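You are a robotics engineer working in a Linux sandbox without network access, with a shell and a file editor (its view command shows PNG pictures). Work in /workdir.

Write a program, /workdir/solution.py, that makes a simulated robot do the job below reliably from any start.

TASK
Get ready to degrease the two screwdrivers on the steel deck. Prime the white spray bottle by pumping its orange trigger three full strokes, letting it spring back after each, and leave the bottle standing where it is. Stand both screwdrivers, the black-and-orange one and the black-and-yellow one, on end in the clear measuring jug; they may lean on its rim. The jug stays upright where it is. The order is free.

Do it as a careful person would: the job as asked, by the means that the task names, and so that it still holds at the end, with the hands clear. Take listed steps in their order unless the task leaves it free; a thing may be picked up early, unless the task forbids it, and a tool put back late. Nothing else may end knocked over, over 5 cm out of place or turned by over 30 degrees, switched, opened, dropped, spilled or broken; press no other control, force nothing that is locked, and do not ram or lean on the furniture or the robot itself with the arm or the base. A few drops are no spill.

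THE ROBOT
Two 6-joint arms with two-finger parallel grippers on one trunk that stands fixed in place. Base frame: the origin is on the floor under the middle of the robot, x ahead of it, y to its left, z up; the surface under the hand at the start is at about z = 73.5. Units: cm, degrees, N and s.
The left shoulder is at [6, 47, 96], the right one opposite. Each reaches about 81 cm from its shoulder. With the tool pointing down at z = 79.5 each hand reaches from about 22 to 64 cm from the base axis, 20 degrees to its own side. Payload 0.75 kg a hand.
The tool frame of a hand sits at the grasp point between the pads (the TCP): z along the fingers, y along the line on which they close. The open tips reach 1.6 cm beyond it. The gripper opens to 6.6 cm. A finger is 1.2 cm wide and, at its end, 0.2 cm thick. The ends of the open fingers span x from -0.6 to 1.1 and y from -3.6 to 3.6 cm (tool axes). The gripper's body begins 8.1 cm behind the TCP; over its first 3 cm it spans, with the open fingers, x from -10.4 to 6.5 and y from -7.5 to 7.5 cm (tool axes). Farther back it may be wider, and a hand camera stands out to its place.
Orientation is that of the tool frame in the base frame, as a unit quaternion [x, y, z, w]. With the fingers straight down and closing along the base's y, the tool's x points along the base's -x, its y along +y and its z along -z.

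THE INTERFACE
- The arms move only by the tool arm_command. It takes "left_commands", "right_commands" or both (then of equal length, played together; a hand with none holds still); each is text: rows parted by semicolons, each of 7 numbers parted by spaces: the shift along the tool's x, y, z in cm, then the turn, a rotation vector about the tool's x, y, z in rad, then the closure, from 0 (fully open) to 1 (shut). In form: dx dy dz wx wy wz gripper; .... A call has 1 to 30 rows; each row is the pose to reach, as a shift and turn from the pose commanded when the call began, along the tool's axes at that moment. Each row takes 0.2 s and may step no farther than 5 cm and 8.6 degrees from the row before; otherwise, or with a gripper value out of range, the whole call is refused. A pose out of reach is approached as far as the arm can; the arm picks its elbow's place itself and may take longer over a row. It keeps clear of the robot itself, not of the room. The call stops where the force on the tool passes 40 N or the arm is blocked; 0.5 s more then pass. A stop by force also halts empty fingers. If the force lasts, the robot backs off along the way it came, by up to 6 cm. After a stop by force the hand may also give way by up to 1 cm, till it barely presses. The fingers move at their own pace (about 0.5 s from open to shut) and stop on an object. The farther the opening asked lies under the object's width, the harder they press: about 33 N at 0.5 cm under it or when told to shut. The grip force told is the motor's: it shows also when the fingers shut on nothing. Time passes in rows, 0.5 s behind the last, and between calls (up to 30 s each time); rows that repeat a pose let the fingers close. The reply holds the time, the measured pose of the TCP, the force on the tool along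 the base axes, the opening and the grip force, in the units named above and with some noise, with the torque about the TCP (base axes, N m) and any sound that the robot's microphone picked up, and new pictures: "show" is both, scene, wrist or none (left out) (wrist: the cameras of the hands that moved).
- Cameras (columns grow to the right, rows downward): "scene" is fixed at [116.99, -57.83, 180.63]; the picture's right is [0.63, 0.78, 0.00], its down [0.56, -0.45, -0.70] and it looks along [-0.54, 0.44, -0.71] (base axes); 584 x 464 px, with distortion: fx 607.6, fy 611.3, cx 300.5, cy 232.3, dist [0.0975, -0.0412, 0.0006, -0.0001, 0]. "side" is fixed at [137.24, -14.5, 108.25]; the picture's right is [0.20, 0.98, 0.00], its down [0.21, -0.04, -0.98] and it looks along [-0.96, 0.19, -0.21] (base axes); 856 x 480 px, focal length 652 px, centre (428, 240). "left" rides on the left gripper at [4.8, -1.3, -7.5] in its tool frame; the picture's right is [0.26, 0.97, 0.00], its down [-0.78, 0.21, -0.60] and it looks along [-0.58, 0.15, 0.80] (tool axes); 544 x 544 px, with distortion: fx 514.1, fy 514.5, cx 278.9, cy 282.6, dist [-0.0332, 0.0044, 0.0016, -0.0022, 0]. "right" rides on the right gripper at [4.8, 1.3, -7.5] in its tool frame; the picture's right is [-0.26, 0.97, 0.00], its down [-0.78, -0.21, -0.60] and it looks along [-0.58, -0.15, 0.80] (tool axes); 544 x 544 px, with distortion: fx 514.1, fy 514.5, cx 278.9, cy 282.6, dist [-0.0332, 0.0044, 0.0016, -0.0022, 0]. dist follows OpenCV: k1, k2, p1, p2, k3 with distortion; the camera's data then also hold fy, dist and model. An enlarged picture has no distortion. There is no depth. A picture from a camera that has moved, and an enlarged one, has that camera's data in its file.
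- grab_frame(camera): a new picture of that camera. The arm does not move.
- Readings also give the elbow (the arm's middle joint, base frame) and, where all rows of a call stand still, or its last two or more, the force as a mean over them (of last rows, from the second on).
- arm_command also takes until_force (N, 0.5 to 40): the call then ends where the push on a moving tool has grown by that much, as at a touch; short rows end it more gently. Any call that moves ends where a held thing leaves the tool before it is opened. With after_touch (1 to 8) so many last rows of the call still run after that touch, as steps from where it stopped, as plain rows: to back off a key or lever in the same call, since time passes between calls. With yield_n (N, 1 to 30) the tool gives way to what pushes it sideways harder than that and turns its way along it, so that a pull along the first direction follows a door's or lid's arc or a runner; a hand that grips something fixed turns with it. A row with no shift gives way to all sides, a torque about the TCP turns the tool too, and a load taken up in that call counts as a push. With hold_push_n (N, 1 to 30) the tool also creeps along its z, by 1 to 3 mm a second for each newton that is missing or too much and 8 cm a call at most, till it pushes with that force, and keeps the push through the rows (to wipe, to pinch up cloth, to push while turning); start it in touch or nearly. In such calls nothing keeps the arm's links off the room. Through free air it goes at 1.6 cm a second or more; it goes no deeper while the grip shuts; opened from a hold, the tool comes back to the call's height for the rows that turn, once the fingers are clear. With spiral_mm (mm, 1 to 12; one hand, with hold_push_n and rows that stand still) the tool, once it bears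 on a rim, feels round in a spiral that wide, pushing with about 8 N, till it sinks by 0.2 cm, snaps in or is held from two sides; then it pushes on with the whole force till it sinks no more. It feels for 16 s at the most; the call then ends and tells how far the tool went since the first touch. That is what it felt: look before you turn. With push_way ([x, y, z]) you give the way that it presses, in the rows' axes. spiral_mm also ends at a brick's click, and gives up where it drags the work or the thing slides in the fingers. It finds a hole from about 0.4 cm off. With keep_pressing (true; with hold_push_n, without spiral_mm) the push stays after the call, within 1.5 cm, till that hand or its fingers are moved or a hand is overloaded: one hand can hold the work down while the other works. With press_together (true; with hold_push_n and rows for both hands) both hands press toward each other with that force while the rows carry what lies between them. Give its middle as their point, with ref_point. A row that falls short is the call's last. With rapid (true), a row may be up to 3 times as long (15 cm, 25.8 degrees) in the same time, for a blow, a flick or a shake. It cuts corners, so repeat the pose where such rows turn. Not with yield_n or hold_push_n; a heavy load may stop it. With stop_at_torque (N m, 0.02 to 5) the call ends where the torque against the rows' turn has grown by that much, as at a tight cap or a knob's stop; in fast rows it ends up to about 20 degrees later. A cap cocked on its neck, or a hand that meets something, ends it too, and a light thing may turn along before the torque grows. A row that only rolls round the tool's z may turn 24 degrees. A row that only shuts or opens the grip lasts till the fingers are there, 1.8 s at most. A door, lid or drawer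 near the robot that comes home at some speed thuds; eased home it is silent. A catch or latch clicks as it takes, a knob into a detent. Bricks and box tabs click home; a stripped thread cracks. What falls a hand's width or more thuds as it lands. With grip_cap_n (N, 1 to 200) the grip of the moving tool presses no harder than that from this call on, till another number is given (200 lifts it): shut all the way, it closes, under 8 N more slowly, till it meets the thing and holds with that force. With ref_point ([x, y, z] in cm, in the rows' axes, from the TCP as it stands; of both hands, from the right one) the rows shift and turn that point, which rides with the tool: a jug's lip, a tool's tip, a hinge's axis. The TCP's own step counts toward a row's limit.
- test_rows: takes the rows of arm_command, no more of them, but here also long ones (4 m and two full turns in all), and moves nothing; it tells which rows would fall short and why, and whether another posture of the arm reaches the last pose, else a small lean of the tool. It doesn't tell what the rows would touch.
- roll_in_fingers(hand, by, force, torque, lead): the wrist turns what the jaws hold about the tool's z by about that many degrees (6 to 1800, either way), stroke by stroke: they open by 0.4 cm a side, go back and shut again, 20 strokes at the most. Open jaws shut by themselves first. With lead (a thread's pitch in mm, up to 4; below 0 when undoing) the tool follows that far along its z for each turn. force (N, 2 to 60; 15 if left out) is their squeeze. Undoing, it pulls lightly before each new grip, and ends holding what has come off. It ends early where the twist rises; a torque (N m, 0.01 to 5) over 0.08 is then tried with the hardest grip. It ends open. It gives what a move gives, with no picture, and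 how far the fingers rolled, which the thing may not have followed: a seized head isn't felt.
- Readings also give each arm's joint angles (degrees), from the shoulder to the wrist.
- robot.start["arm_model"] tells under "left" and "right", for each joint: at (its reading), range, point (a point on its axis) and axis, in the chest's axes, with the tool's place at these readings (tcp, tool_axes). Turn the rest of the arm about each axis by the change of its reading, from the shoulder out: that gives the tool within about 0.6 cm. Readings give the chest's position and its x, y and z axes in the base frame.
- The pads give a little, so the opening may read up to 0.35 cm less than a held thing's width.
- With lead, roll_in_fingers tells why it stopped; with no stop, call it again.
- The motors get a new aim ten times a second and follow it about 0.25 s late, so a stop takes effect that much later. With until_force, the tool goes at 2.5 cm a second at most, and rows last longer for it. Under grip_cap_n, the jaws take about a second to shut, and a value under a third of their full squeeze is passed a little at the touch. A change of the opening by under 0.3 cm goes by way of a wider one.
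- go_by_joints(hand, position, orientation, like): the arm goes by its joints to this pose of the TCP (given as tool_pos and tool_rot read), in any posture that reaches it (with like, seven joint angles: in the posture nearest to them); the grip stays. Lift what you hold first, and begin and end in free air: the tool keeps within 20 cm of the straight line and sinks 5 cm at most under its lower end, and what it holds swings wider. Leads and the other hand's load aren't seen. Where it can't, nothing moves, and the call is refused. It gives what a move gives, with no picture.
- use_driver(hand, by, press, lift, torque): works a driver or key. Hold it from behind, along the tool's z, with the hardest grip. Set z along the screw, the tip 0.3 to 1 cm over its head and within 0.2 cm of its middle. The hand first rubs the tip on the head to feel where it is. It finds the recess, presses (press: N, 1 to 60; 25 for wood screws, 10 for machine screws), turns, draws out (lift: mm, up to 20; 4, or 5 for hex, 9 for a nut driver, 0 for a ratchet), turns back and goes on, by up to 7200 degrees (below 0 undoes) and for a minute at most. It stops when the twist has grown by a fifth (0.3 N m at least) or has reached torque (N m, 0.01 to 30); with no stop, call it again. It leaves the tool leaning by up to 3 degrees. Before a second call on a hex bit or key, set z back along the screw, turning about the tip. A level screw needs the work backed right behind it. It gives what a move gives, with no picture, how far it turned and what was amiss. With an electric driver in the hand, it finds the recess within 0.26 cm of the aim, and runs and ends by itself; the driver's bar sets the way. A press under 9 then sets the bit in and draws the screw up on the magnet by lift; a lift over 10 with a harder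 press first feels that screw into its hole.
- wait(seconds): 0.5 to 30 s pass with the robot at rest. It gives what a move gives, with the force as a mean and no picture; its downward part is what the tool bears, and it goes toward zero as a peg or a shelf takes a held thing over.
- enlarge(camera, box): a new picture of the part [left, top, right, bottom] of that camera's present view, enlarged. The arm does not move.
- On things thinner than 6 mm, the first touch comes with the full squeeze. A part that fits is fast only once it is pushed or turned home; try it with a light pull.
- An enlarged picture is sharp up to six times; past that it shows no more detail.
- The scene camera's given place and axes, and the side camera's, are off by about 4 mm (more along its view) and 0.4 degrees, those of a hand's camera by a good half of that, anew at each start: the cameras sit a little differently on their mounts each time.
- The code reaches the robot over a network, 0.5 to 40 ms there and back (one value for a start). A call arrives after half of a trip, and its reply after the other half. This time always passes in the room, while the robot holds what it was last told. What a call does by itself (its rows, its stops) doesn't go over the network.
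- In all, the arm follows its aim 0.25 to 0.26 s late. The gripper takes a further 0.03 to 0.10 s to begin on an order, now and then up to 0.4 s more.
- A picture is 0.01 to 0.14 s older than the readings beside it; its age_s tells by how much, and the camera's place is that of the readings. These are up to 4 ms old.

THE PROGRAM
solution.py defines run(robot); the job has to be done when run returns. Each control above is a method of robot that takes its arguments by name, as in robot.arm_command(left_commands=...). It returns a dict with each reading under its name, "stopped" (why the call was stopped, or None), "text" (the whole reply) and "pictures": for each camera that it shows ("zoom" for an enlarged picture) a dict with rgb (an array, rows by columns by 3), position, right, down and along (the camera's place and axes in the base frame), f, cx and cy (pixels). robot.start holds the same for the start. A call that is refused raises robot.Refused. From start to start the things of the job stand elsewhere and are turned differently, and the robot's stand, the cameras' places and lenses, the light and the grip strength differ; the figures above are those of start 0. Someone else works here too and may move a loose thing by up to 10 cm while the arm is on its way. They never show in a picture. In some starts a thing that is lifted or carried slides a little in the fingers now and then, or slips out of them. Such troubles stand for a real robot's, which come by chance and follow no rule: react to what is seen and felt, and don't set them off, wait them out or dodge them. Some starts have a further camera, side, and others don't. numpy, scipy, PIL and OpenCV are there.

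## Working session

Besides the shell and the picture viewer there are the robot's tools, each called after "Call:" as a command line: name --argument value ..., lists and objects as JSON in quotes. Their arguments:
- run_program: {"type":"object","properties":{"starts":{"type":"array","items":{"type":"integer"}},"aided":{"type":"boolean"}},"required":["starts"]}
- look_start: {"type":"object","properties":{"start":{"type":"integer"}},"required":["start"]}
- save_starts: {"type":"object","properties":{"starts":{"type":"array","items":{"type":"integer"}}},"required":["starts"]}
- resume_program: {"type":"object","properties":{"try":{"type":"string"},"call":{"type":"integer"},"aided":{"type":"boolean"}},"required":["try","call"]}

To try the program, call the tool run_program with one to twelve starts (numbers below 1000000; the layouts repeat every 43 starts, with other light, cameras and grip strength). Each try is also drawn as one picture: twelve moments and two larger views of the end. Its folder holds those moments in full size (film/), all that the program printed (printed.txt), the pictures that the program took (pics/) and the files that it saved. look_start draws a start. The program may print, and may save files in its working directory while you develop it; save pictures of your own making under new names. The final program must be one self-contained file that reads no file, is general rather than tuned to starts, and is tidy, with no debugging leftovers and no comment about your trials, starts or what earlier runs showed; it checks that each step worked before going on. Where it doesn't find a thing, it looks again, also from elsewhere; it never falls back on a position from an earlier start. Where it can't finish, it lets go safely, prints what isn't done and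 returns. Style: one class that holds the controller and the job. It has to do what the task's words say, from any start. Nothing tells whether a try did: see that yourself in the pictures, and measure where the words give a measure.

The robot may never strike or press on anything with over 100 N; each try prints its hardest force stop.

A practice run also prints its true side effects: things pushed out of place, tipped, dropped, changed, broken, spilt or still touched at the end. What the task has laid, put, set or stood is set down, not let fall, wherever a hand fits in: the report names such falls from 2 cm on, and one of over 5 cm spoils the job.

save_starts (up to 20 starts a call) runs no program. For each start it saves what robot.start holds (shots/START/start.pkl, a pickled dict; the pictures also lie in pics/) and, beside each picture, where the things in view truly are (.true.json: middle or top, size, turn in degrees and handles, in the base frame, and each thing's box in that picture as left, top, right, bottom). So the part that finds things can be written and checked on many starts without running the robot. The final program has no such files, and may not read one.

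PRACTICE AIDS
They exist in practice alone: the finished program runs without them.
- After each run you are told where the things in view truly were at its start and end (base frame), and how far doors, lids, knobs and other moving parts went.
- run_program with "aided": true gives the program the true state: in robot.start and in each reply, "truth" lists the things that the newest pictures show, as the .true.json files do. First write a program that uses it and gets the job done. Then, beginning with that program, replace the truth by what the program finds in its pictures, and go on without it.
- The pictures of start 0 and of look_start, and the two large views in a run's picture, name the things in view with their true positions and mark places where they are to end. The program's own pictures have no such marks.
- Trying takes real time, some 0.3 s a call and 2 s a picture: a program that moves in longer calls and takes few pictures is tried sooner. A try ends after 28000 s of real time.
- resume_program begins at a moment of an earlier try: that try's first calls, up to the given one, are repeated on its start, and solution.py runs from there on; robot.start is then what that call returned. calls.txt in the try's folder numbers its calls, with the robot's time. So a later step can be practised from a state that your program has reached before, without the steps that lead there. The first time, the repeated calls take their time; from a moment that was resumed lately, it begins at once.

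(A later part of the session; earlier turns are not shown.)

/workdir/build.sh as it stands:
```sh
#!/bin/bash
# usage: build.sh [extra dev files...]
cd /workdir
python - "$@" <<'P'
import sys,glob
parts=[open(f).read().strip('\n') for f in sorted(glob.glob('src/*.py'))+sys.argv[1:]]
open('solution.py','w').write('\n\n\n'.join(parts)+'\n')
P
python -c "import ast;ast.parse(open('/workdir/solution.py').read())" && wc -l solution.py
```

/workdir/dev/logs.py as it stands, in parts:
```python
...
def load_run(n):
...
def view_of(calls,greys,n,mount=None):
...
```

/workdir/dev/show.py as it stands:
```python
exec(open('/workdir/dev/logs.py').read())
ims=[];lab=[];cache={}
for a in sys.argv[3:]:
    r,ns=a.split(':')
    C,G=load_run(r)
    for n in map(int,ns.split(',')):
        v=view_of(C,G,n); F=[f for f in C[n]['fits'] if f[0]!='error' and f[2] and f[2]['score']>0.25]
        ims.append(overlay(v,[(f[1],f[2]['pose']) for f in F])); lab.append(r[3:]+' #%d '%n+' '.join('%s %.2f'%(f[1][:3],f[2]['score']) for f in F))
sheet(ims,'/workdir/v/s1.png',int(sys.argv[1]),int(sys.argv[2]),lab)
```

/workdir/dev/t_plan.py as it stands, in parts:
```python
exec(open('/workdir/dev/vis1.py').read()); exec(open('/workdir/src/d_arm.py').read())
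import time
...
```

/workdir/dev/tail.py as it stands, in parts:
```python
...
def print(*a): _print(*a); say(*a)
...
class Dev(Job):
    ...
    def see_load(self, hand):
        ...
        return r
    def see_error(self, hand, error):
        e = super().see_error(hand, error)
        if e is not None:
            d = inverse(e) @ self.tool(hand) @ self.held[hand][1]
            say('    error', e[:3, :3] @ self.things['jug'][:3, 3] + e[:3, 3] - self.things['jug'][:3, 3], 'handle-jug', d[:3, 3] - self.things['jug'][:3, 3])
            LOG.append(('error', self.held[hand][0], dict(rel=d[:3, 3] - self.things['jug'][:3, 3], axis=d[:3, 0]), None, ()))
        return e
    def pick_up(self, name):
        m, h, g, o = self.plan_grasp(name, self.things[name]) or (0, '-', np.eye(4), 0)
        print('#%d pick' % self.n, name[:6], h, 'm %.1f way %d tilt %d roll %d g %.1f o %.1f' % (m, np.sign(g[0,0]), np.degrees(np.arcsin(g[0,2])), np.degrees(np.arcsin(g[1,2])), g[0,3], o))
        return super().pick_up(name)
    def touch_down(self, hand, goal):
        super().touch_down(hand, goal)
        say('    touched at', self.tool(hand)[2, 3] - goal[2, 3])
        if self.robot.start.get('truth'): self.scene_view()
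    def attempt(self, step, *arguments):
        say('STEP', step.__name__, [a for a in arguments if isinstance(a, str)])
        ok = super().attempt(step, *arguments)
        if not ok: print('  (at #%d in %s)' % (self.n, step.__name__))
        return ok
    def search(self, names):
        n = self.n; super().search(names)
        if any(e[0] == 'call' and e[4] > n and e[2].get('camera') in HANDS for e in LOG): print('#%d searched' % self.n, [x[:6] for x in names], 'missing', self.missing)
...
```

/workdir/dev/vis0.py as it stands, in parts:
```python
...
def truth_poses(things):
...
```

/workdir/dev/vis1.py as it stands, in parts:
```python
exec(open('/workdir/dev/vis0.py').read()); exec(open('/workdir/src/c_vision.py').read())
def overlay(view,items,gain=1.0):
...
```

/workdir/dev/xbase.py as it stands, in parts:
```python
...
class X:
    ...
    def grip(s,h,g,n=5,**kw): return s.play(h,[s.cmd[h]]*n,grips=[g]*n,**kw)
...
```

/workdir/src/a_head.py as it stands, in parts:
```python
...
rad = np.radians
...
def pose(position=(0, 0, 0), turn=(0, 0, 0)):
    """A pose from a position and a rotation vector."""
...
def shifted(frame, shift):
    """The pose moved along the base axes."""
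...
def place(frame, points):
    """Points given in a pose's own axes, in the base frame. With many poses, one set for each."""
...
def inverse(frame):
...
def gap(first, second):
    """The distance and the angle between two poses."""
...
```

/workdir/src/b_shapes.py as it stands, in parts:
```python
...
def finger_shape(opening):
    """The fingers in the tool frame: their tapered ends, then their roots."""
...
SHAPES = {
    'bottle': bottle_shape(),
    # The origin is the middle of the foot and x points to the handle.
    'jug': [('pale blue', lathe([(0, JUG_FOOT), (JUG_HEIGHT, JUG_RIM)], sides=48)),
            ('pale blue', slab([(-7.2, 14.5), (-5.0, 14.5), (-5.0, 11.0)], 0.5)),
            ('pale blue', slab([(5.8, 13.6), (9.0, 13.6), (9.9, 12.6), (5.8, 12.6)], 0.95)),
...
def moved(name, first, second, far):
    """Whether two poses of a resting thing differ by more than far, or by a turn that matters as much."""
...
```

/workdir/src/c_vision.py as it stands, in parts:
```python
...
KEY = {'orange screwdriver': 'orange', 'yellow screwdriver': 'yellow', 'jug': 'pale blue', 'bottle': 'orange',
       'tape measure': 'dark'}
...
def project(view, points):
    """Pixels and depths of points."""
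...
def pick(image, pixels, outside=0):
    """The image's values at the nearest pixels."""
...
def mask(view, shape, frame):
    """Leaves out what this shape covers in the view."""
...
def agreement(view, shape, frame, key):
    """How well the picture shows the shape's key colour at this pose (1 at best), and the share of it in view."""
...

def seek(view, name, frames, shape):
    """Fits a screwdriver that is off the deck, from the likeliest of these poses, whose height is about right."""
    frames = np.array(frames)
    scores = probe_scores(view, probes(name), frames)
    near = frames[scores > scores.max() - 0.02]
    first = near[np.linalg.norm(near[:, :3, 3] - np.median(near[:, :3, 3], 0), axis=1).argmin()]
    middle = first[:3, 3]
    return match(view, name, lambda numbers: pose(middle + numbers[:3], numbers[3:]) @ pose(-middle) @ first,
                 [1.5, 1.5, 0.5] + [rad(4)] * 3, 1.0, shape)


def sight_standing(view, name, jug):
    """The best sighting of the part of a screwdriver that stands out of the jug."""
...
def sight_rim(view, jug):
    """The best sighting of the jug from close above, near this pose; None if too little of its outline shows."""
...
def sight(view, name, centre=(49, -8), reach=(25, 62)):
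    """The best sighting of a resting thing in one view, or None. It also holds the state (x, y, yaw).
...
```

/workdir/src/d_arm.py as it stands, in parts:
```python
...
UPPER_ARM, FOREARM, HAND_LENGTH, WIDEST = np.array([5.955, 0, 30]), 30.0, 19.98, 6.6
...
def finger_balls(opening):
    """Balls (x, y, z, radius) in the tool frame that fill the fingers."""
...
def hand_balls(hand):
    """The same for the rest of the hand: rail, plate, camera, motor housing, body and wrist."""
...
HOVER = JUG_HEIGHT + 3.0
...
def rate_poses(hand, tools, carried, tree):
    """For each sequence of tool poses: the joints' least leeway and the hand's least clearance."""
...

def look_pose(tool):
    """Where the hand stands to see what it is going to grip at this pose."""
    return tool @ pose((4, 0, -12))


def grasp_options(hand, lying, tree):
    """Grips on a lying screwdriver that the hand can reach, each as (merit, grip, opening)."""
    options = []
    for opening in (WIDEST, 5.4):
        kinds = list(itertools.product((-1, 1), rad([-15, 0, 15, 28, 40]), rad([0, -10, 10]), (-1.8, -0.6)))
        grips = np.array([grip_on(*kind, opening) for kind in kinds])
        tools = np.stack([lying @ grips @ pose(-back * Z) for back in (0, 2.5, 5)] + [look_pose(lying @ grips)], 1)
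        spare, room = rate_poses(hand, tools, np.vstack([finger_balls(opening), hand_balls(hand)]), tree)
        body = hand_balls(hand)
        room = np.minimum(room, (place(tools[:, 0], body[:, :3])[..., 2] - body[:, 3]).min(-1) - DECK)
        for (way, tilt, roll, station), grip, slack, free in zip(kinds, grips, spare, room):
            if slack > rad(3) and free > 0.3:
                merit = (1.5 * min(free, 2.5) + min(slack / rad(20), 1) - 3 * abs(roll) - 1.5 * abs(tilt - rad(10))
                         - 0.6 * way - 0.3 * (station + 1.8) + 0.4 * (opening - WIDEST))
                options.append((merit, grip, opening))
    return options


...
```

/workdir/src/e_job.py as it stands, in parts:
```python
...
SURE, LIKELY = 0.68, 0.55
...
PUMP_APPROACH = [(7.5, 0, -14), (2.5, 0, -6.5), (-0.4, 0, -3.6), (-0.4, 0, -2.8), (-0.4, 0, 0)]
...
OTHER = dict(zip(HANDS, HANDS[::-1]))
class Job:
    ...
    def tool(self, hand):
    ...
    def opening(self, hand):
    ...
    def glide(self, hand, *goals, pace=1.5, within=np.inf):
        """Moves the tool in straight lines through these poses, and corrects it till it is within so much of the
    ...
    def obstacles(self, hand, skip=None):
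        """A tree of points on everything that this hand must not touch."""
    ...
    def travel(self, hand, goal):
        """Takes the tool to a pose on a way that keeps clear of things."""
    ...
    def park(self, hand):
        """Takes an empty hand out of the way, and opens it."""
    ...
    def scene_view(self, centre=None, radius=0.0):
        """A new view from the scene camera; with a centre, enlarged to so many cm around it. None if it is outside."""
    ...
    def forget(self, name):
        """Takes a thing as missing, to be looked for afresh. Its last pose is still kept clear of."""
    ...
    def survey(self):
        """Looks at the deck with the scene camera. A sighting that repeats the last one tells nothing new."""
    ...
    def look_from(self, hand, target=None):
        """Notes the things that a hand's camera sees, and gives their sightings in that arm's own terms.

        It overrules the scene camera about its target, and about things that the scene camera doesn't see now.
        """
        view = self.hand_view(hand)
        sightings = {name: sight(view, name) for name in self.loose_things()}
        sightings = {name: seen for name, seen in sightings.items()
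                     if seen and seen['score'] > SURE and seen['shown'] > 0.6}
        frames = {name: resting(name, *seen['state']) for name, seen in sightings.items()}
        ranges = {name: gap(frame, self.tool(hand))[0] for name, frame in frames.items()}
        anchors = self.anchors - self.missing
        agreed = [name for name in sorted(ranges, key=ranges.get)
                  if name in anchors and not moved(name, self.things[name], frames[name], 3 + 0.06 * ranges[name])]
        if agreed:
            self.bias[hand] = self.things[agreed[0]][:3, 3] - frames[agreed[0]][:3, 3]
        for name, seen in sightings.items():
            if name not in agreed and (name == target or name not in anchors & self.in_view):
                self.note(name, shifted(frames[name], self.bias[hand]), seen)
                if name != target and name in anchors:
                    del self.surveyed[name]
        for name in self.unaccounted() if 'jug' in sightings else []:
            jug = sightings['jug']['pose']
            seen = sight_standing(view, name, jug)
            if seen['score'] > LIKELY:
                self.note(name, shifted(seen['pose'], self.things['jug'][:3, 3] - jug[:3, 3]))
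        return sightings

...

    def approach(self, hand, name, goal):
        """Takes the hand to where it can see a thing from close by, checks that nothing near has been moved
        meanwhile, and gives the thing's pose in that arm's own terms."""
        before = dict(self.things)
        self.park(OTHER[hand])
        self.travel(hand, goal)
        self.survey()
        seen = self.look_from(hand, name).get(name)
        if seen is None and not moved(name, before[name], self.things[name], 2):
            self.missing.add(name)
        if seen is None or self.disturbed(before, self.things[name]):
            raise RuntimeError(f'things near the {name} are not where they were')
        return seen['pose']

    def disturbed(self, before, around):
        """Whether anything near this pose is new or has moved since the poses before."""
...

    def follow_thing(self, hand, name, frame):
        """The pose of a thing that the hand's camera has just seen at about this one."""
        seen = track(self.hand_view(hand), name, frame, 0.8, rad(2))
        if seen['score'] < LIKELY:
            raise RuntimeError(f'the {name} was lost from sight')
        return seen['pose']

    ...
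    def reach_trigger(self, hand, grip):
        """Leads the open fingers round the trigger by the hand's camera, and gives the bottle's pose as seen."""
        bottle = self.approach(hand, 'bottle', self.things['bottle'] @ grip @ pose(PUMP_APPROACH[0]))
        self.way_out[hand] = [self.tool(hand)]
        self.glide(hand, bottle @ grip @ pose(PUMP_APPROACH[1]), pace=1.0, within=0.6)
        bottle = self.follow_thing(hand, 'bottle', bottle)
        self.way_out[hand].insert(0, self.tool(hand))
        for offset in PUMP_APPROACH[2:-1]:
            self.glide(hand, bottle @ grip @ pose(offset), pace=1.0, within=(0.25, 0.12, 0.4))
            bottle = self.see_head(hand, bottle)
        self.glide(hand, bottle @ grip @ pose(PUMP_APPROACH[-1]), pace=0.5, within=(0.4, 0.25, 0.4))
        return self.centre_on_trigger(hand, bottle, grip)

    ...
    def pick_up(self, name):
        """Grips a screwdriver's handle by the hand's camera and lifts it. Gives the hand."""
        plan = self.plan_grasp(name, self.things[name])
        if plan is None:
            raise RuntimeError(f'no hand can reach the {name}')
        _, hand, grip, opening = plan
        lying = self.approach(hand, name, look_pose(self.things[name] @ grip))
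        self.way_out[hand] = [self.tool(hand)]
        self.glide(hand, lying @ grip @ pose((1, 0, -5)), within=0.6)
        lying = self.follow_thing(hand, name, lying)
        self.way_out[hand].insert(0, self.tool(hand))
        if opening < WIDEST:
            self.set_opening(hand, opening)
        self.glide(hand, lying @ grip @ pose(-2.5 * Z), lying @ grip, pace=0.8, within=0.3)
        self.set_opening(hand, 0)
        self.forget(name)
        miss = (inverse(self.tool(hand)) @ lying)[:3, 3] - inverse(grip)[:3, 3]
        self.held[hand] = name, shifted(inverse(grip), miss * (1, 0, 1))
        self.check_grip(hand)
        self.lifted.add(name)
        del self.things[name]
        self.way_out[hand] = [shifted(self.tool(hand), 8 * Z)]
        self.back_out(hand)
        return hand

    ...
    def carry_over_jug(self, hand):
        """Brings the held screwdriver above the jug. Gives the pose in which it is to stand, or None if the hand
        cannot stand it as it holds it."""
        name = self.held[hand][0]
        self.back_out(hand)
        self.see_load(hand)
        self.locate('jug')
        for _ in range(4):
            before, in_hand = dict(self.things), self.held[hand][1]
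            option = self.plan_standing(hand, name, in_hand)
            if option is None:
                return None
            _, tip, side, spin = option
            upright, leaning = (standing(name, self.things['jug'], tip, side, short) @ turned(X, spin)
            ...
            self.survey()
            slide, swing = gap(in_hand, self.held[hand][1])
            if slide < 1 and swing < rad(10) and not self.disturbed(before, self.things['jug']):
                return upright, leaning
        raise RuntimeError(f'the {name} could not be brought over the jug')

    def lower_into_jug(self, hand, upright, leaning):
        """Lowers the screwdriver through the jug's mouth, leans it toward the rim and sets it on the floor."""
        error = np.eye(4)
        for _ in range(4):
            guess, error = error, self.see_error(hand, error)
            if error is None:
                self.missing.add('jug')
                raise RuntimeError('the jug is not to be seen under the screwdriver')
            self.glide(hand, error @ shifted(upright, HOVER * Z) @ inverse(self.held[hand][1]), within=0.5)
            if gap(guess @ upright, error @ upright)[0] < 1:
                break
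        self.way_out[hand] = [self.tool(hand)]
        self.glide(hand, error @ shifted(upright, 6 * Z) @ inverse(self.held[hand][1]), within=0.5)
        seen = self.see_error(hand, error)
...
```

```bash
cd /workdir && grep -h "sight_standing" runs/011_*/trace.txt | cut -c1-130; for r in 0 2 5 16; do echo == $r; grep -n -E "sight_rim|seek|error|touched" runs/011_start$r/trace.txt | cut -c1-130; done
```

```text
    sight_standing orange screwdriver score 0.93 shown 1.00 [49.97 -3.75 89.35] yaw -38 [-0.45  0.54  0.18] [ 4.65 -7.41  0.75]
    sight_standing yellow screwdriver score 0.03 shown 1.00 [49.95 -5.75 89.99] yaw 0 [ 0.08 -0.46 -0.04] [ 0.12 -0.03  0.04]
    sight_standing yellow screwdriver score 0.78 shown 1.00 [55.99 -9.66 89.14] yaw 98 [1.28 0.95 0.28] [-1.79 -2.3  -0.59]
    sight_standing orange screwdriver score 0.92 shown 1.00 [50.03 -3.74 89.28] yaw -28 [-0.41  0.04  0.21] [-2.27 -0.19 -1.48]
    sight_standing yellow screwdriver score 0.03 shown 1.00 [49.99 -5.45 90.01] yaw -1 [ 0.1  -0.15 -0.02] [-0.16  0.11 -0.08]
    sight_standing yellow screwdriver score 0.77 shown 1.00 [56.   -9.71 89.07] yaw 98 [1.39 0.92 0.22] [-1.47 -2.18 -0.52]
    sight_standing orange screwdriver score 0.00 shown 1.00 [ 52.26 -16.95  88.43] yaw -13 [0. 0. 0.] [0. 0. 0.]
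    sight_standing orange screwdriver score 0.00 shown 1.00 [ 52.26 -16.95  88.43] yaw -13 [0. 0. 0.] [0. 0. 0.]
    sight_standing orange screwdriver score 0.67 shown 1.00 [ 56.91 -23.22  88.43] yaw 136 [ 1.05 -0.52 -0.24] [-0.34  1.67  0.33]
    sight_standing yellow screwdriver score 0.81 shown 1.00 [ 51.94 -20.43  89.66] yaw 33 [-0.68  0.87  0.22] [0.23 3.01 1.1 ]
    sight_standing orange screwdriver score 0.15 shown 1.00 [ 51.13 -19.49  88.37] yaw 46 [-1.06 -0.27  0.01] [-1.4  -0.75 -0.34]
    sight_standing yellow screwdriver score 0.82 shown 1.00 [ 51.94 -20.42  89.66] yaw 33 [-0.72  0.87  0.21] [0.49 2.88 0.94]
    sight_standing orange screwdriver score 0.76 shown 1.00 [ 57.25 -23.13  88.13] yaw 144 [ 1.29 -0.43 -0.2 ] [1.4  3.93 0.35]
    sight_standing orange screwdriver score 0.92 shown 1.00 [54.84 -5.9  87.92] yaw -95 [-0.97  0.19  0.21] [-0.99 -4.54  1.91]
    sight_standing yellow screwdriver score 0.87 shown 1.00 [ 53.69 -14.15  89.58] yaw 118 [-1.78 -0.3   0.22] [-3.84 -2.18  0.03]
    sight_standing orange screwdriver score 0.94 shown 1.00 [54.83 -5.9  87.93] yaw -95 [-0.98  0.21  0.21] [-1.01 -4.56  1.94]
    sight_standing yellow screwdriver score 0.87 shown 1.00 [ 53.67 -14.14  89.56] yaw 118 [-1.81 -0.27  0.19] [-3.4 -2.   0.1]
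    sight_standing yellow screwdriver score 0.79 shown 1.00 [50.87 -5.56 88.38] yaw -52 [-0.08  0.58 -0.09] [1.08 4.36 0.18]
    sight_standing yellow screwdriver score 0.72 shown 1.00 [50.91 -5.64 88.35] yaw -52 [-0.14  0.6  -0.12] [-0.01  2.91  0.02]
    sight_standing yellow screwdriver score 0.78 shown 1.00 [50.82 -5.59 88.38] yaw -54 [-0.23  0.65 -0.09] [ 0.65  4.8  -0.07]
    sight_standing yellow screwdriver score 0.76 shown 1.00 [50.9  -5.64 88.34] yaw -52 [-0.15  0.6  -0.13] [-0.12  3.33  0.22]
== 0
435:    sight_rim jug score 0.74 shown 0.09 [54.42 -4.92 73.77] yaw -0 [-3.2   0.39  0.27] [-0.14 -0.48 -0.01]
436:    error [-0.14  0.37  0.27] handle-jug [-2.47 -0.46 33.08]
453:    sight_rim jug score 0.62 shown 0.56 [53.93 -3.72 74.61] yaw 0 [-0.48  1.22  0.84] [-0.22  0.06  0.19]
454:    error [-0.63  1.57  1.11] handle-jug [-2.34 -1.14 20.72]
460:    touched at -0.7879784191433856
678:    sight_rim jug score 0.96 shown 0.17 [54.7  -4.88 74.14] yaw -0 [0.11 3.42 0.64] [-0.12 -0.21 -0.01]
679:    error [0.14 0.41 0.64] handle-jug [ 1.71 -3.47 33.  ]
697:    sight_rim jug score 0.20 shown 0.33 [52.34 -4.89 74.41] yaw 0 [ 0.65 -0.01  0.27] [0.02 0.06 0.02]
710:    seek yellow screwdriver score 0.83 shown 1.00 [55.82 -7.69 95.96] yaw 95 [-0.89  0.85  0.07] [-1.11  0.18  0.57]
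711:    error [0.33 0.4  0.62] handle-jug [ 1.26 -2.4  22.46]
716:    touched at 0.28195499691925363
== 2
447:    sight_rim jug score 0.66 shown 0.83 [52.56 -8.74 73.49] yaw 0 [-1.24  0.77 -0.01] [-0.23 -0.    0.02]
448:    error [-1.24  0.74 -0.01] handle-jug [ 2.73  1.69 32.71]
454:    sight_rim jug score 0.75 shown 0.81 [52.55 -8.88 73.33] yaw 0 [-0.    2.92 -0.16] [-0.46  0.03  0.04]
455:    error [-1.25  0.6  -0.17] handle-jug [ 1.14  2.41 33.63]
471:    sight_rim jug score 0.21 shown 0.73 [49.75 -9.23 73.16] yaw 0 [ 0.21 -0.36 -0.17] [ 0.04  0.04 -0.02]
482:    seek orange screwdriver score 0.89 shown 1.00 [53.98 -6.81 95.35] yaw -81 [0.07 0.93 0.02] [-0.36 -2.45  0.72]
483:    error [-1.09  0.62 -0.17] handle-jug [ 0.18  2.67 21.85]
488:    touched at 0.20530726594833482
609:    sight_rim jug score 0.14 shown 0.00 [53.94 -6.6  73.4 ] yaw -0 [ 0.15 -0.12 -0.1 ] [ 0.01  0.03 -0.02]
611:    seek yellow screwdriver score 0.83 shown 1.00 [ 54.5  -13.92 108.22] yaw 93 [-0.99 -0.34  0.18] [-0.97 -5.15 -1.01]
612:    error [-3.4   1.69  0.11] handle-jug [ 0.7  -4.44 34.72]
620:    seek yellow screwdriver score 0.83 shown 1.00 [ 54.13 -12.77 107.66] yaw 118 [-1.24  0.02  0.09] [ 0.52 -0.14  0.06]
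621:    error [-3.45  1.36 -0.02] handle-jug [ 0.33 -3.29 34.16]
636:    sight_rim jug score 0.93 shown 0.12 [51.3  -8.08 73.56] yaw 1 [0.95 0.   0.08] [ 0.37 -0.04  0.02]
637:    error [-2.5   1.4   0.06] handle-jug [-0.48 -3.08 22.62]
643:    touched at -0.07600602531478273
== 5
1023:    sight_rim jug score 0.84 shown 0.06 [52.44 -7.7  73.3 ] yaw 0 [ 1.7   1.81 -0.2 ] [-0.24  0.2   0.01]
1024:    error [-1.33  1.78 -0.2 ] handle-jug [-0.28  0.7  33.71]
1030:    sight_rim jug score 0.86 shown 0.20 [52.34 -7.7  73.32] yaw 0 [-0.09 -0.    0.02] [ 0.01  0.03 -0.01]
1031:    error [-1.43  1.78 -0.18] handle-jug [-1.65  2.56 34.  ]
1048:    sight_rim jug score 0.77 shown 0.51 [52.65 -7.64 72.47] yaw 0 [ 0.37  0.02 -0.85] [0.24 0.55 0.02]
1049:    error [-1.12  1.83 -1.03] handle-jug [-1.99  2.97 23.42]
1054:    touched at 0.12580347330803932
== 16
728:    sight_rim jug score 0.83 shown 0.91 [ 55.71 -19.19  73.28] yaw -0 [-0.58  2.24 -0.22] [-0.33 -0.07 -0.03]
729:    error [-0.57 -0.8  -0.22] handle-jug [ 2.07 -1.57 33.3 ]
745:    sight_rim jug score 0.18 shown 0.52 [ 59.17 -19.35  73.26] yaw -0 [ 0.46 -0.16 -0.02] [0.03 0.09 0.  ]
757:    seek orange screwdriver score 0.90 shown 1.00 [ 56.83 -19.9   95.12] yaw 153 [0.6  1.11 0.15] [-1.56 -0.75  0.54]
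758:    error [ 0.16 -1.31 -0.3 ] handle-jug [ 0.54 -1.5  21.62]
763:    touched at 0.07960495123502653
1013:    sight_rim jug score 0.87 shown 0.14 [ 57.57 -18.72  73.82] yaw -0 [ 1.3  -0.34  0.32] [ 0.12  0.16 -0.02]
1014:    error [ 1.28 -0.32  0.32] handle-jug [-4.23 -1.29 34.05]
1020:    sight_rim jug score 0.94 shown 0.06 [ 57.44 -18.61  73.93] yaw -0 [-0.12  0.1   0.11] [0.02 0.09 0.01]
1021:    error [ 1.16 -0.21  0.43] handle-jug [-2.66 -1.72 34.3 ]
1038:    sight_rim jug score 0.63 shown 0.33 [ 57.4  -20.38  75.06] yaw -0 [-0.03  1.24  1.13] [-0.04  0.06 -0.05]
1039:    error [ 1.12 -1.98  1.56] handle-jug [-2.64 -0.05 21.49]
1045:    touched at -0.5998604968064143
```

```bash
cd /workdir && python - <<'E'
exec(open('/workdir/dev/logs.py').read())
C,G=load_run('011_start16')
for n in (74,75,76,96,97,98,119,120): print(n,C[n]['right_opening'],C[n]['right_gripper_force'],C[n].get('heard'),C[n]['time_s'])
L=[]
for r in ('011_start16','011_start0'):
    C,G=load_run(r)
    L.append(r+':'+','.join([str(n) for n,c in C.items() if any(f[0]=='sight_standing' and f[2]['score']<0.3 for f in c['fits'])][:1]+[str(n) for n,c in C.items() if any(f[0]=='sight_rim' and f[2] and f[2]['score']<0.7 for f in c['fits'])]))
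print(L)
os.system('python dev/show.py 3 430 '+' '.join(L))
E
```

```text
74 6.59 0.1 click 91.2
75 3.21 26.2 click 92.5
76 0.0 20.8 click 95.1
96 6.59 0.0 click 118.1
97 2.93 27.2 click 119.5
98 0.0 20.3 click 122.4
119 2.88 26.9 click 146.6
120 2.88 27.2 click 149.9
['011_start16:155,138,249', '011_start0:157,91,141']
```

View /workdir/v/s1.png

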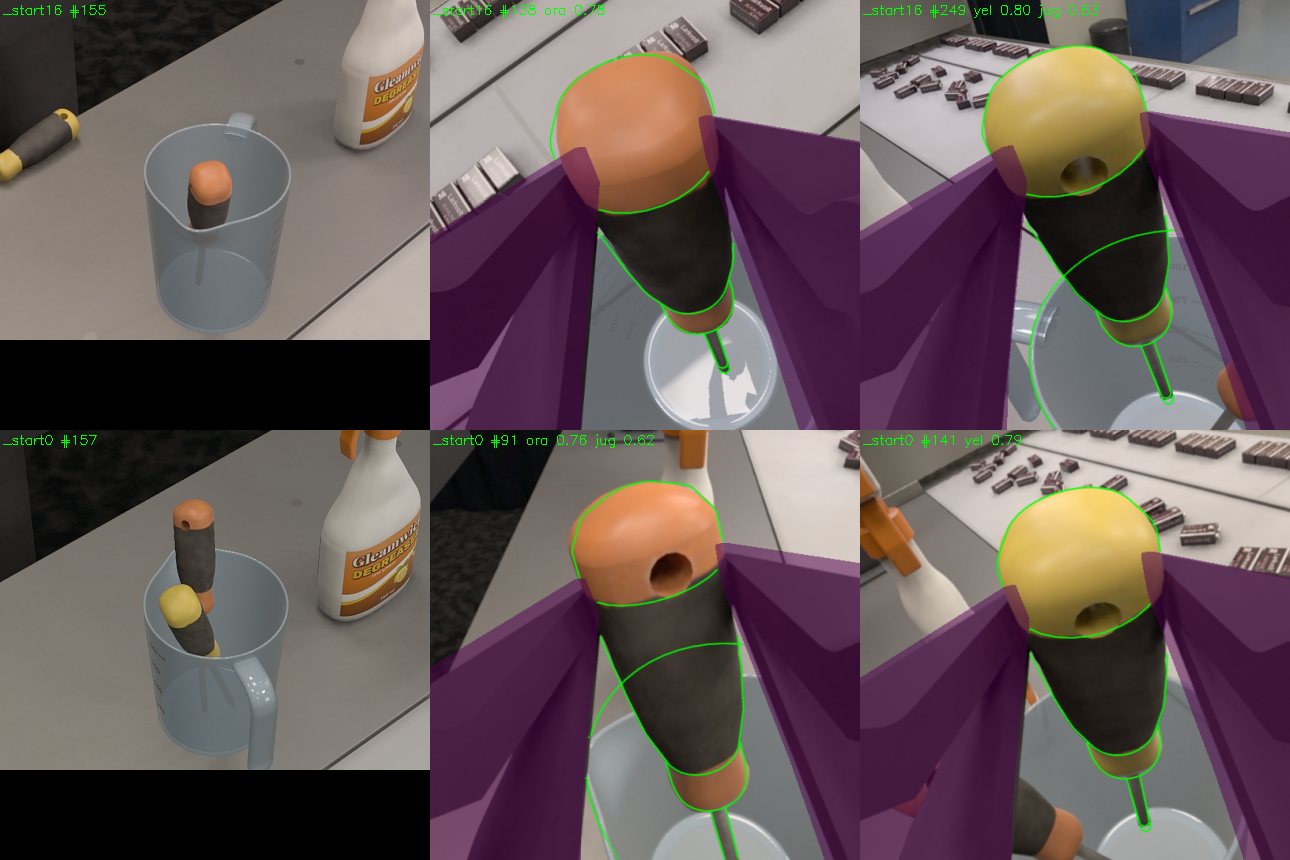

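```bash
cd /workdir && cat > dev/t_err.py <<'E'
exec(open('/workdir/dev/logs.py').read())
R={'sight_rim':[], 'seek':[]}
for d in sum([sorted(glob.glob('/workdir/runs/%s*'%a)) for a in sys.argv[1:]],[]):
    r=d.split('/')[-1]; C,G=load_run(r); T={}
    for n,c in C.items():
        for t in c['own'].get('truth') or []: T[t['name']]=t
        kind=None
        for f in c['fits']:
            if f[0] in R and f[2]: kind=f[0]; sc=f[2]['score']
            if f[0]=='error':
                t=T[{'o':'cross','y':'flat'}[f[1][0]]+' screwdriver']; J=truth_poses([T['measuring jug']])['jug']
                H=np.array(t['handles'][0]); ax=np.array(t['centre'])-H; ax/=np.linalg.norm(ax)
                e=f[2]['rel']-(H-J[:3,3]); ang=np.degrees(np.arccos(np.clip(ax@f[2]['axis'],-1,1)))
                hi=f[2]['rel'][2]>28
                print(r,n,f[1][0],kind,'%.2f'%sc,'hover' if hi else 'mid  ',e,'%.0f'%ang); R[kind].append([hi,np.linalg.norm(e[:2]),e[2],ang])
for k,v in R.items():
    v=np.array(v)
    for hi in (1,0):
        w=v[v[:,0]==hi]
        if len(w): print(k,hi,len(w),'xy mean/max',w[:,1].mean().round(2),w[:,1].max().round(2),'z mean/sd',w[:,2].mean().round(2),w[:,2].std().round(2),'ang',w[:,3].mean().round(1))
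E
python dev/t_err.py 011; for r in 0 2 5 16; do grep -A3 "touched" runs/011_start$r/trace.txt | grep -E "touched|screwdriver" | cut -c1-120; done
```

```text
011_start0 88 o sight_rim 0.74 hover [ 0.24 -0.46 -0.02] 7
011_start0 91 o sight_rim 0.62 mid   [ 0.77 -1.64 -0.68] 7
011_start0 138 y sight_rim 0.96 hover [-0.08 -0.47 -0.1 ] 5
011_start0 142 y seek 0.83 mid   [ 0.07 -0.11  0.26] 4
011_start16 135 o sight_rim 0.83 hover [ 0.98 -0.73 -0.5 ] 6
011_start16 139 o seek 0.90 mid   [-0.26  0.33 -0.18] 4
011_start16 244 y sight_rim 0.87 hover [-0.32 -1.26  0.65] 6
011_start16 246 y sight_rim 0.94 hover [-0.36 -1.29  0.5 ] 6
011_start16 249 y sight_rim 0.63 mid   [-0.04  0.28 -0.61] 5
011_start2 97 o sight_rim 0.66 hover [ 1.17 -0.06 -0.19] 5
011_start2 99 o sight_rim 0.75 hover [ 1.18 -0.24  0.03] 5
011_start2 103 o seek 0.89 mid   [-0.07  0.13  0.05] 4
011_start2 149 y seek 0.83 hover [-0.15  0.11 -0.08] 4
011_start2 152 y seek 0.83 hover [-0.13  0.07 -0.04] 4
011_start2 155 y sight_rim 0.93 mid   [-0.14  0.17 -0.18] 3
011_start5 187 y sight_rim 0.84 hover [ 0.24 -0.5  -0.09] 3
011_start5 189 y sight_rim 0.86 hover [ 0.27 -0.54 -0.1 ] 2
011_start5 193 y sight_rim 0.77 mid   [ 0.03 -0.03  0.42] 3
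sight_rim 1 9 xy mean/max 0.93 1.34 z mean/sd 0.02 0.33 ang 4.9
sight_rim 0 4 xy mean/max 0.59 1.81 z mean/sd -0.26 0.44 ang 4.9
seek 1 2 xy mean/max 0.17 0.19 z mean/sd -0.06 0.02 ang 3.8
seek 0 3 xy mean/max 0.23 0.42 z mean/sd 0.04 0.18 ang 4.0
    touched at -0.7879784191433856
      truth cross screwdriver [51.0, -4.7, 83.7] -37.0 74 [73.4, 94.0] [[49.3, -3.4, 88.9]]
    touched at 0.28195499691925363
      truth flat screwdriver [55.4, -7.1, 84.2] 109.0 99 [73.2, 95.1] [[55.9, -8.4, 90.0]]
    touched at 0.20530726594833482
      truth cross screwdriver [55.5, -7.6, 83.8] -97.0 70 [73.6, 94.0] [[55.7, -5.6, 89.1]]
    touched at -0.07600602531478273
      truth flat screwdriver [53.4, -12.0, 84.1] 118.0 100 [73.2, 95.1] [[54.1, -13.3, 90.0]]
    touched at 0.12580347330803932
      truth flat screwdriver [52.6, -6.1, 84.0] -53.0 98 [73.1, 94.8] [[51.4, -4.6, 89.7]]
    touched at 0.07960495123502653
      truth cross screwdriver [57.4, -21.5, 83.7] 153.0 88 [73.4, 94.0] [[58.8, -22.2, 89.1]]
    touched at -0.5998604968064143
      truth cross screwdriver [57.7, -21.7, 83.6] 152.0 88 [73.3, 93.8] [[59.4, -22.6, 88.9]]
      truth flat screwdriver [54.2, -20.4, 84.1] 23.0 103 [73.2, 95.0] [[52.9, -20.9, 90.0]]
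```

```bash
cd /workdir && cat > dev/edit.py <<'E'
class F:
    def __init__(s,p): s.p='/workdir/src/'+p; s.s=open(s.p).read()
    def rep(s,a,b):
        assert s.s.count(a)==1,(s.s.count(a),a)
        s.s=s.s.replace(a,b)
    def span(s,a,b,new):
        assert s.s.count(a)==1,(s.s.count(a),a)
        i=s.s.index(a); j=s.s.index(b,i+1); s.s=s.s[:i]+new+s.s[j:]
    def save(s): open(s.p,'w').write(s.s)
E
python - <<'E'
exec(open('/workdir/dev/edit.py').read())
v=F('c_vision.py')
v.span("def seek(","    middle = first",'''def seek(view, name, frames, shape):
    """Fits a screwdriver that is off the deck, from the likeliest of these poses, whose height is about right."""
    frames, key = np.array(frames), KEY[name]
    pixels, depth = project(view, place(frames, [points.mean(0) for colour, points in shape if colour == key]))
    blobs = cv2.GaussianBlur(view['maps'][key] * view['seen'], (0, 0), view['lens'][0, 0] / max(depth.mean(), 20))
    likely = frames[np.argsort(-pick(blobs, pixels).sum(1))[:40]]
    first = max(likely, key=lambda frame: agreement(view, shape, frame, key)[0])
''')
v.save()
a=F('d_arm.py')
a.span("def look_pose(","def grasp_options",'''def grasp_stops(grip):
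    """The tool's poses on the way to a grip: from where the camera sees all of the handle, to the grip itself."""
    look = 7 if grip[0, 0] > 0 else 4
    return np.array([grip @ pose(offset) for offset in ((look, 0, -12), (1, 0, -5), (0, 0, -2.5), (0, 0, 0))])


''')
a.rep("        tools = np.stack([lying @ grips @ pose(-back * Z) for back in (0, 2.5, 5)] + [look_pose(lying @ grips)], 1)\n",
      "        tools = lying @ np.array([grasp_stops(grip) for grip in grips])\n")
a.rep("place(tools[:, 0], body[:, :3])","place(tools[:, -1], body[:, :3])")
a.save()
j=F('e_job.py')
j.rep("seen['score'] > SURE and seen['shown'] > 0.6}","seen['score'] > SURE and seen['shown'] > (0.4 if name == target else 0.6)}")
j.span("    def approach(","    def follow_thing",'''    def approach(self, hand, name, stops, opening=WIDEST):
        """Takes the hand to the first of these poses in a thing's frame, and sees from there that the others can
        still be reached. Gives the thing's pose in that arm's own terms."""
        expected = self.things[name]
        self.park(OTHER[hand])
        self.travel(hand, expected @ stops[0])
        self.survey()
        seen = self.look_from(hand, name).get(name)
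        if seen is None and not moved(name, expected, self.things[name], 2):
            self.missing.add(name)
        if seen is None or moved(name, expected, seen['pose'], 5):
            raise RuntimeError(f'the {name} is not where it was')
        carried = np.vstack([finger_balls(opening), hand_balls(hand)])
        if rate_poses(hand, (self.things[name] @ stops)[None], carried, self.obstacles(hand, name))[1] < 0.2:
            raise RuntimeError(f'the way to the {name} is no longer free')
        self.way_out[hand] = [self.tool(hand)]
        return seen['pose']

''')
j.rep('''        bottle = self.approach(hand, 'bottle', self.things['bottle'] @ grip @ pose(PUMP_APPROACH[0]))
        self.way_out[hand] = [self.tool(hand)]
''','''        bottle = self.approach(hand, 'bottle', np.array([grip @ pose(offset) for offset in PUMP_APPROACH]))
''')
j.rep('''        lying = self.approach(hand, name, look_pose(self.things[name] @ grip))
        self.way_out[hand] = [self.tool(hand)]
        self.glide(hand, lying @ grip @ pose((1, 0, -5)), within=0.6)
''','''        stops = grasp_stops(grip)
        lying = self.approach(hand, name, stops, opening)
        self.glide(hand, lying @ stops[1], within=0.6)
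''')
j.rep("self.glide(hand, lying @ grip @ pose(-2.5 * Z), lying @ grip, pace=0.8, within=0.3)","self.glide(hand, *(lying @ stops[2:]), pace=0.8, within=0.3)")
j.span("    def see_error(","    def touch_down",'''    def see_error(self, hand, error):
        """What takes poses near the jug into this arm's own terms, given a guess at it; None if no camera sees the
        jug. The hand's camera sees the rim under the screwdriver, and the scene camera sees both from the side."""
        view, jug = self.see_load(hand), self.things['jug']
        name, in_hand = self.held[hand]
        for inside in self.in_jug:
            mask(view, SHAPES[inside], error @ self.things[inside])
        rim = sight_rim(view, error @ jug)
        by_hand = rim['pose'] @ inverse(jug) if rim and rim['score'] > SURE else None
        view = self.scene_view(jug[:3, 3] + 19 * Z, 22)
        seen = view and sight(view, 'jug', jug[:2, 3], (12, 12))
        if not seen or seen['score'] < LIKELY:
            return by_hand
        if moved('jug', jug, seen['pose'], 1.5):
            raise RuntimeError('the jug is not where it was')
        error, driver = error if by_hand is None else by_hand, self.tool(hand) @ in_hand
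        fingers = [(None, place(inverse(in_hand), points)) for _, points in finger_shape(self.opening(hand))]
        shifts = np.mgrid[-5:5.1:0.5, -5:5.1:0.5, :1].T.reshape(-1, 3)
        seen = seek(view, name, [shifted(inverse(error) @ driver, shift) for shift in shifts], SHAPES[name] + fingers)
        return driver @ inverse(seen['pose']) if seen['score'] > LIKELY else error

''')
j.rep('''            if slide < 1 and swing < rad(10) and not self.disturbed(before, self.things['jug']):
''','''            near = [other for other, frame in self.things.items() if gap(frame, self.things['jug'])[0] < 25]
            if slide < 1 and swing < rad(10) and not any(
                    other not in before or moved(other, before[other], self.things[other], 2) for other in near):
''')
j.span("        error = np.eye(4)\n        for _ in range(4):","        self.way_out[hand] = [self.tool(hand)]\n        self.glide(hand, error @ shifted(upright, 6",'''        error = np.eye(4)
        for _ in range(5):
            error = self.see_error(hand, error)
            if error is None:
                self.forget('jug')
                raise RuntimeError('the jug is not to be seen under the screwdriver')
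            above = error @ shifted(upright, HOVER * Z) @ inverse(self.held[hand][1])
            if gap(self.tool(hand), above)[0] < 1:
                break
            self.glide(hand, above, within=0.5)
''')
j.save()
E
cat > dev/t_stand.py <<'E'
exec(open('/workdir/dev/logs.py').read())
import time
for d in sum([sorted(glob.glob('/workdir/runs/%s*'%a)) for a in sys.argv[1:]],[]):
    r=d.split('/')[-1]; C,G=load_run(r); T={}; jug=None
    for n,c in C.items():
        for t in c['own'].get('truth') or []: T[t['name']]=t
        for f in c['fits']:
            if f[0]=='sight' and f[1]=='jug' and f[2] and f[2]['score']>.55: jug=f[2]['pose']
            if f[0]=='sight_standing':
                v=view_of(C,G,n); t0=time.time(); s=sight_standing(v,f[1],jug); t=T[{'o':'cross','y':'flat'}[f[1][0]]+' screwdriver']
                print(r,n,c['args']['camera'],f[1][0],'%.2f -> %.2f'%(f[2]['score'],s['score']),s['pose'][:3,3]-jug[:3,3]-(np.array(t['handles'][0])-truth_poses([T['measuring jug']])['jug'][:3,3]),'%.1fs'%(time.time()-t0))
E
python dev/t_stand.py 011; ./build.sh dev/tail.py
```

```text
011_start0 108 scene o 0.93 -> 0.91 [ 0.18 -0.09  0.39] 0.2s
011_start0 157 scene y 0.03 -> 0.80 [-0.17 -0.1   0.29] 0.2s
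011_start0 163 right y 0.78 -> 0.60 [-1.01  0.06  0.64] 0.2s
011_start0 171 scene o 0.92 -> 0.92 [ 0.15 -0.15  0.38] 0.2s
011_start0 171 scene y 0.03 -> 0.78 [-0.12 -0.25  0.31] 0.2s
011_start0 177 right y 0.77 -> 0.64 [-0.98  0.04  0.61] 0.1s
011_start16 155 scene o 0.00 -> 0.78 [-0.46  0.85 -0.27] 0.2s
011_start16 180 scene o 0.00 -> 0.72 [-0.42  1.01 -0.32] 0.1s
011_start16 184 right o 0.67 -> 0.87 [ 0.88 -0.18 -0.3 ] 0.2s
011_start16 265 scene y 0.81 -> 0.82 [-0.62  0.67 -0.26] 0.1s
011_start16 272 scene o 0.15 -> 0.74 [-0.47  0.79 -0.25] 0.1s
011_start16 272 scene y 0.82 -> 0.83 [-0.65  0.71 -0.28] 0.1s
011_start16 276 right o 0.76 -> 0.85 [ 0.92 -0.21 -0.33] 0.2s
011_start2 119 scene o 0.92 -> 0.78 [0.62 0.01 1.64] 0.2s
011_start2 171 scene y 0.87 -> 0.85 [-0.05 -0.03  0.22] 0.2s
011_start2 178 scene o 0.94 -> 0.79 [0.68 0.04 1.61] 0.2s
011_start2 178 scene y 0.87 -> 0.85 [-0.03 -0.01  0.24] 0.2s
011_start5 210 scene y 0.79 -> 0.87 [-0.03  0.28  0.26] 0.2s
011_start5 217 scene y 0.72 -> 0.84 [0.11 0.33 0.32] 0.1s
011_start5 284 scene y 0.78 -> 0.89 [-0.03  0.28  0.26] 0.2s
011_start5 351 scene y 0.76 -> 0.85 [0.11 0.32 0.33] 0.1s
1510 solution.py
```

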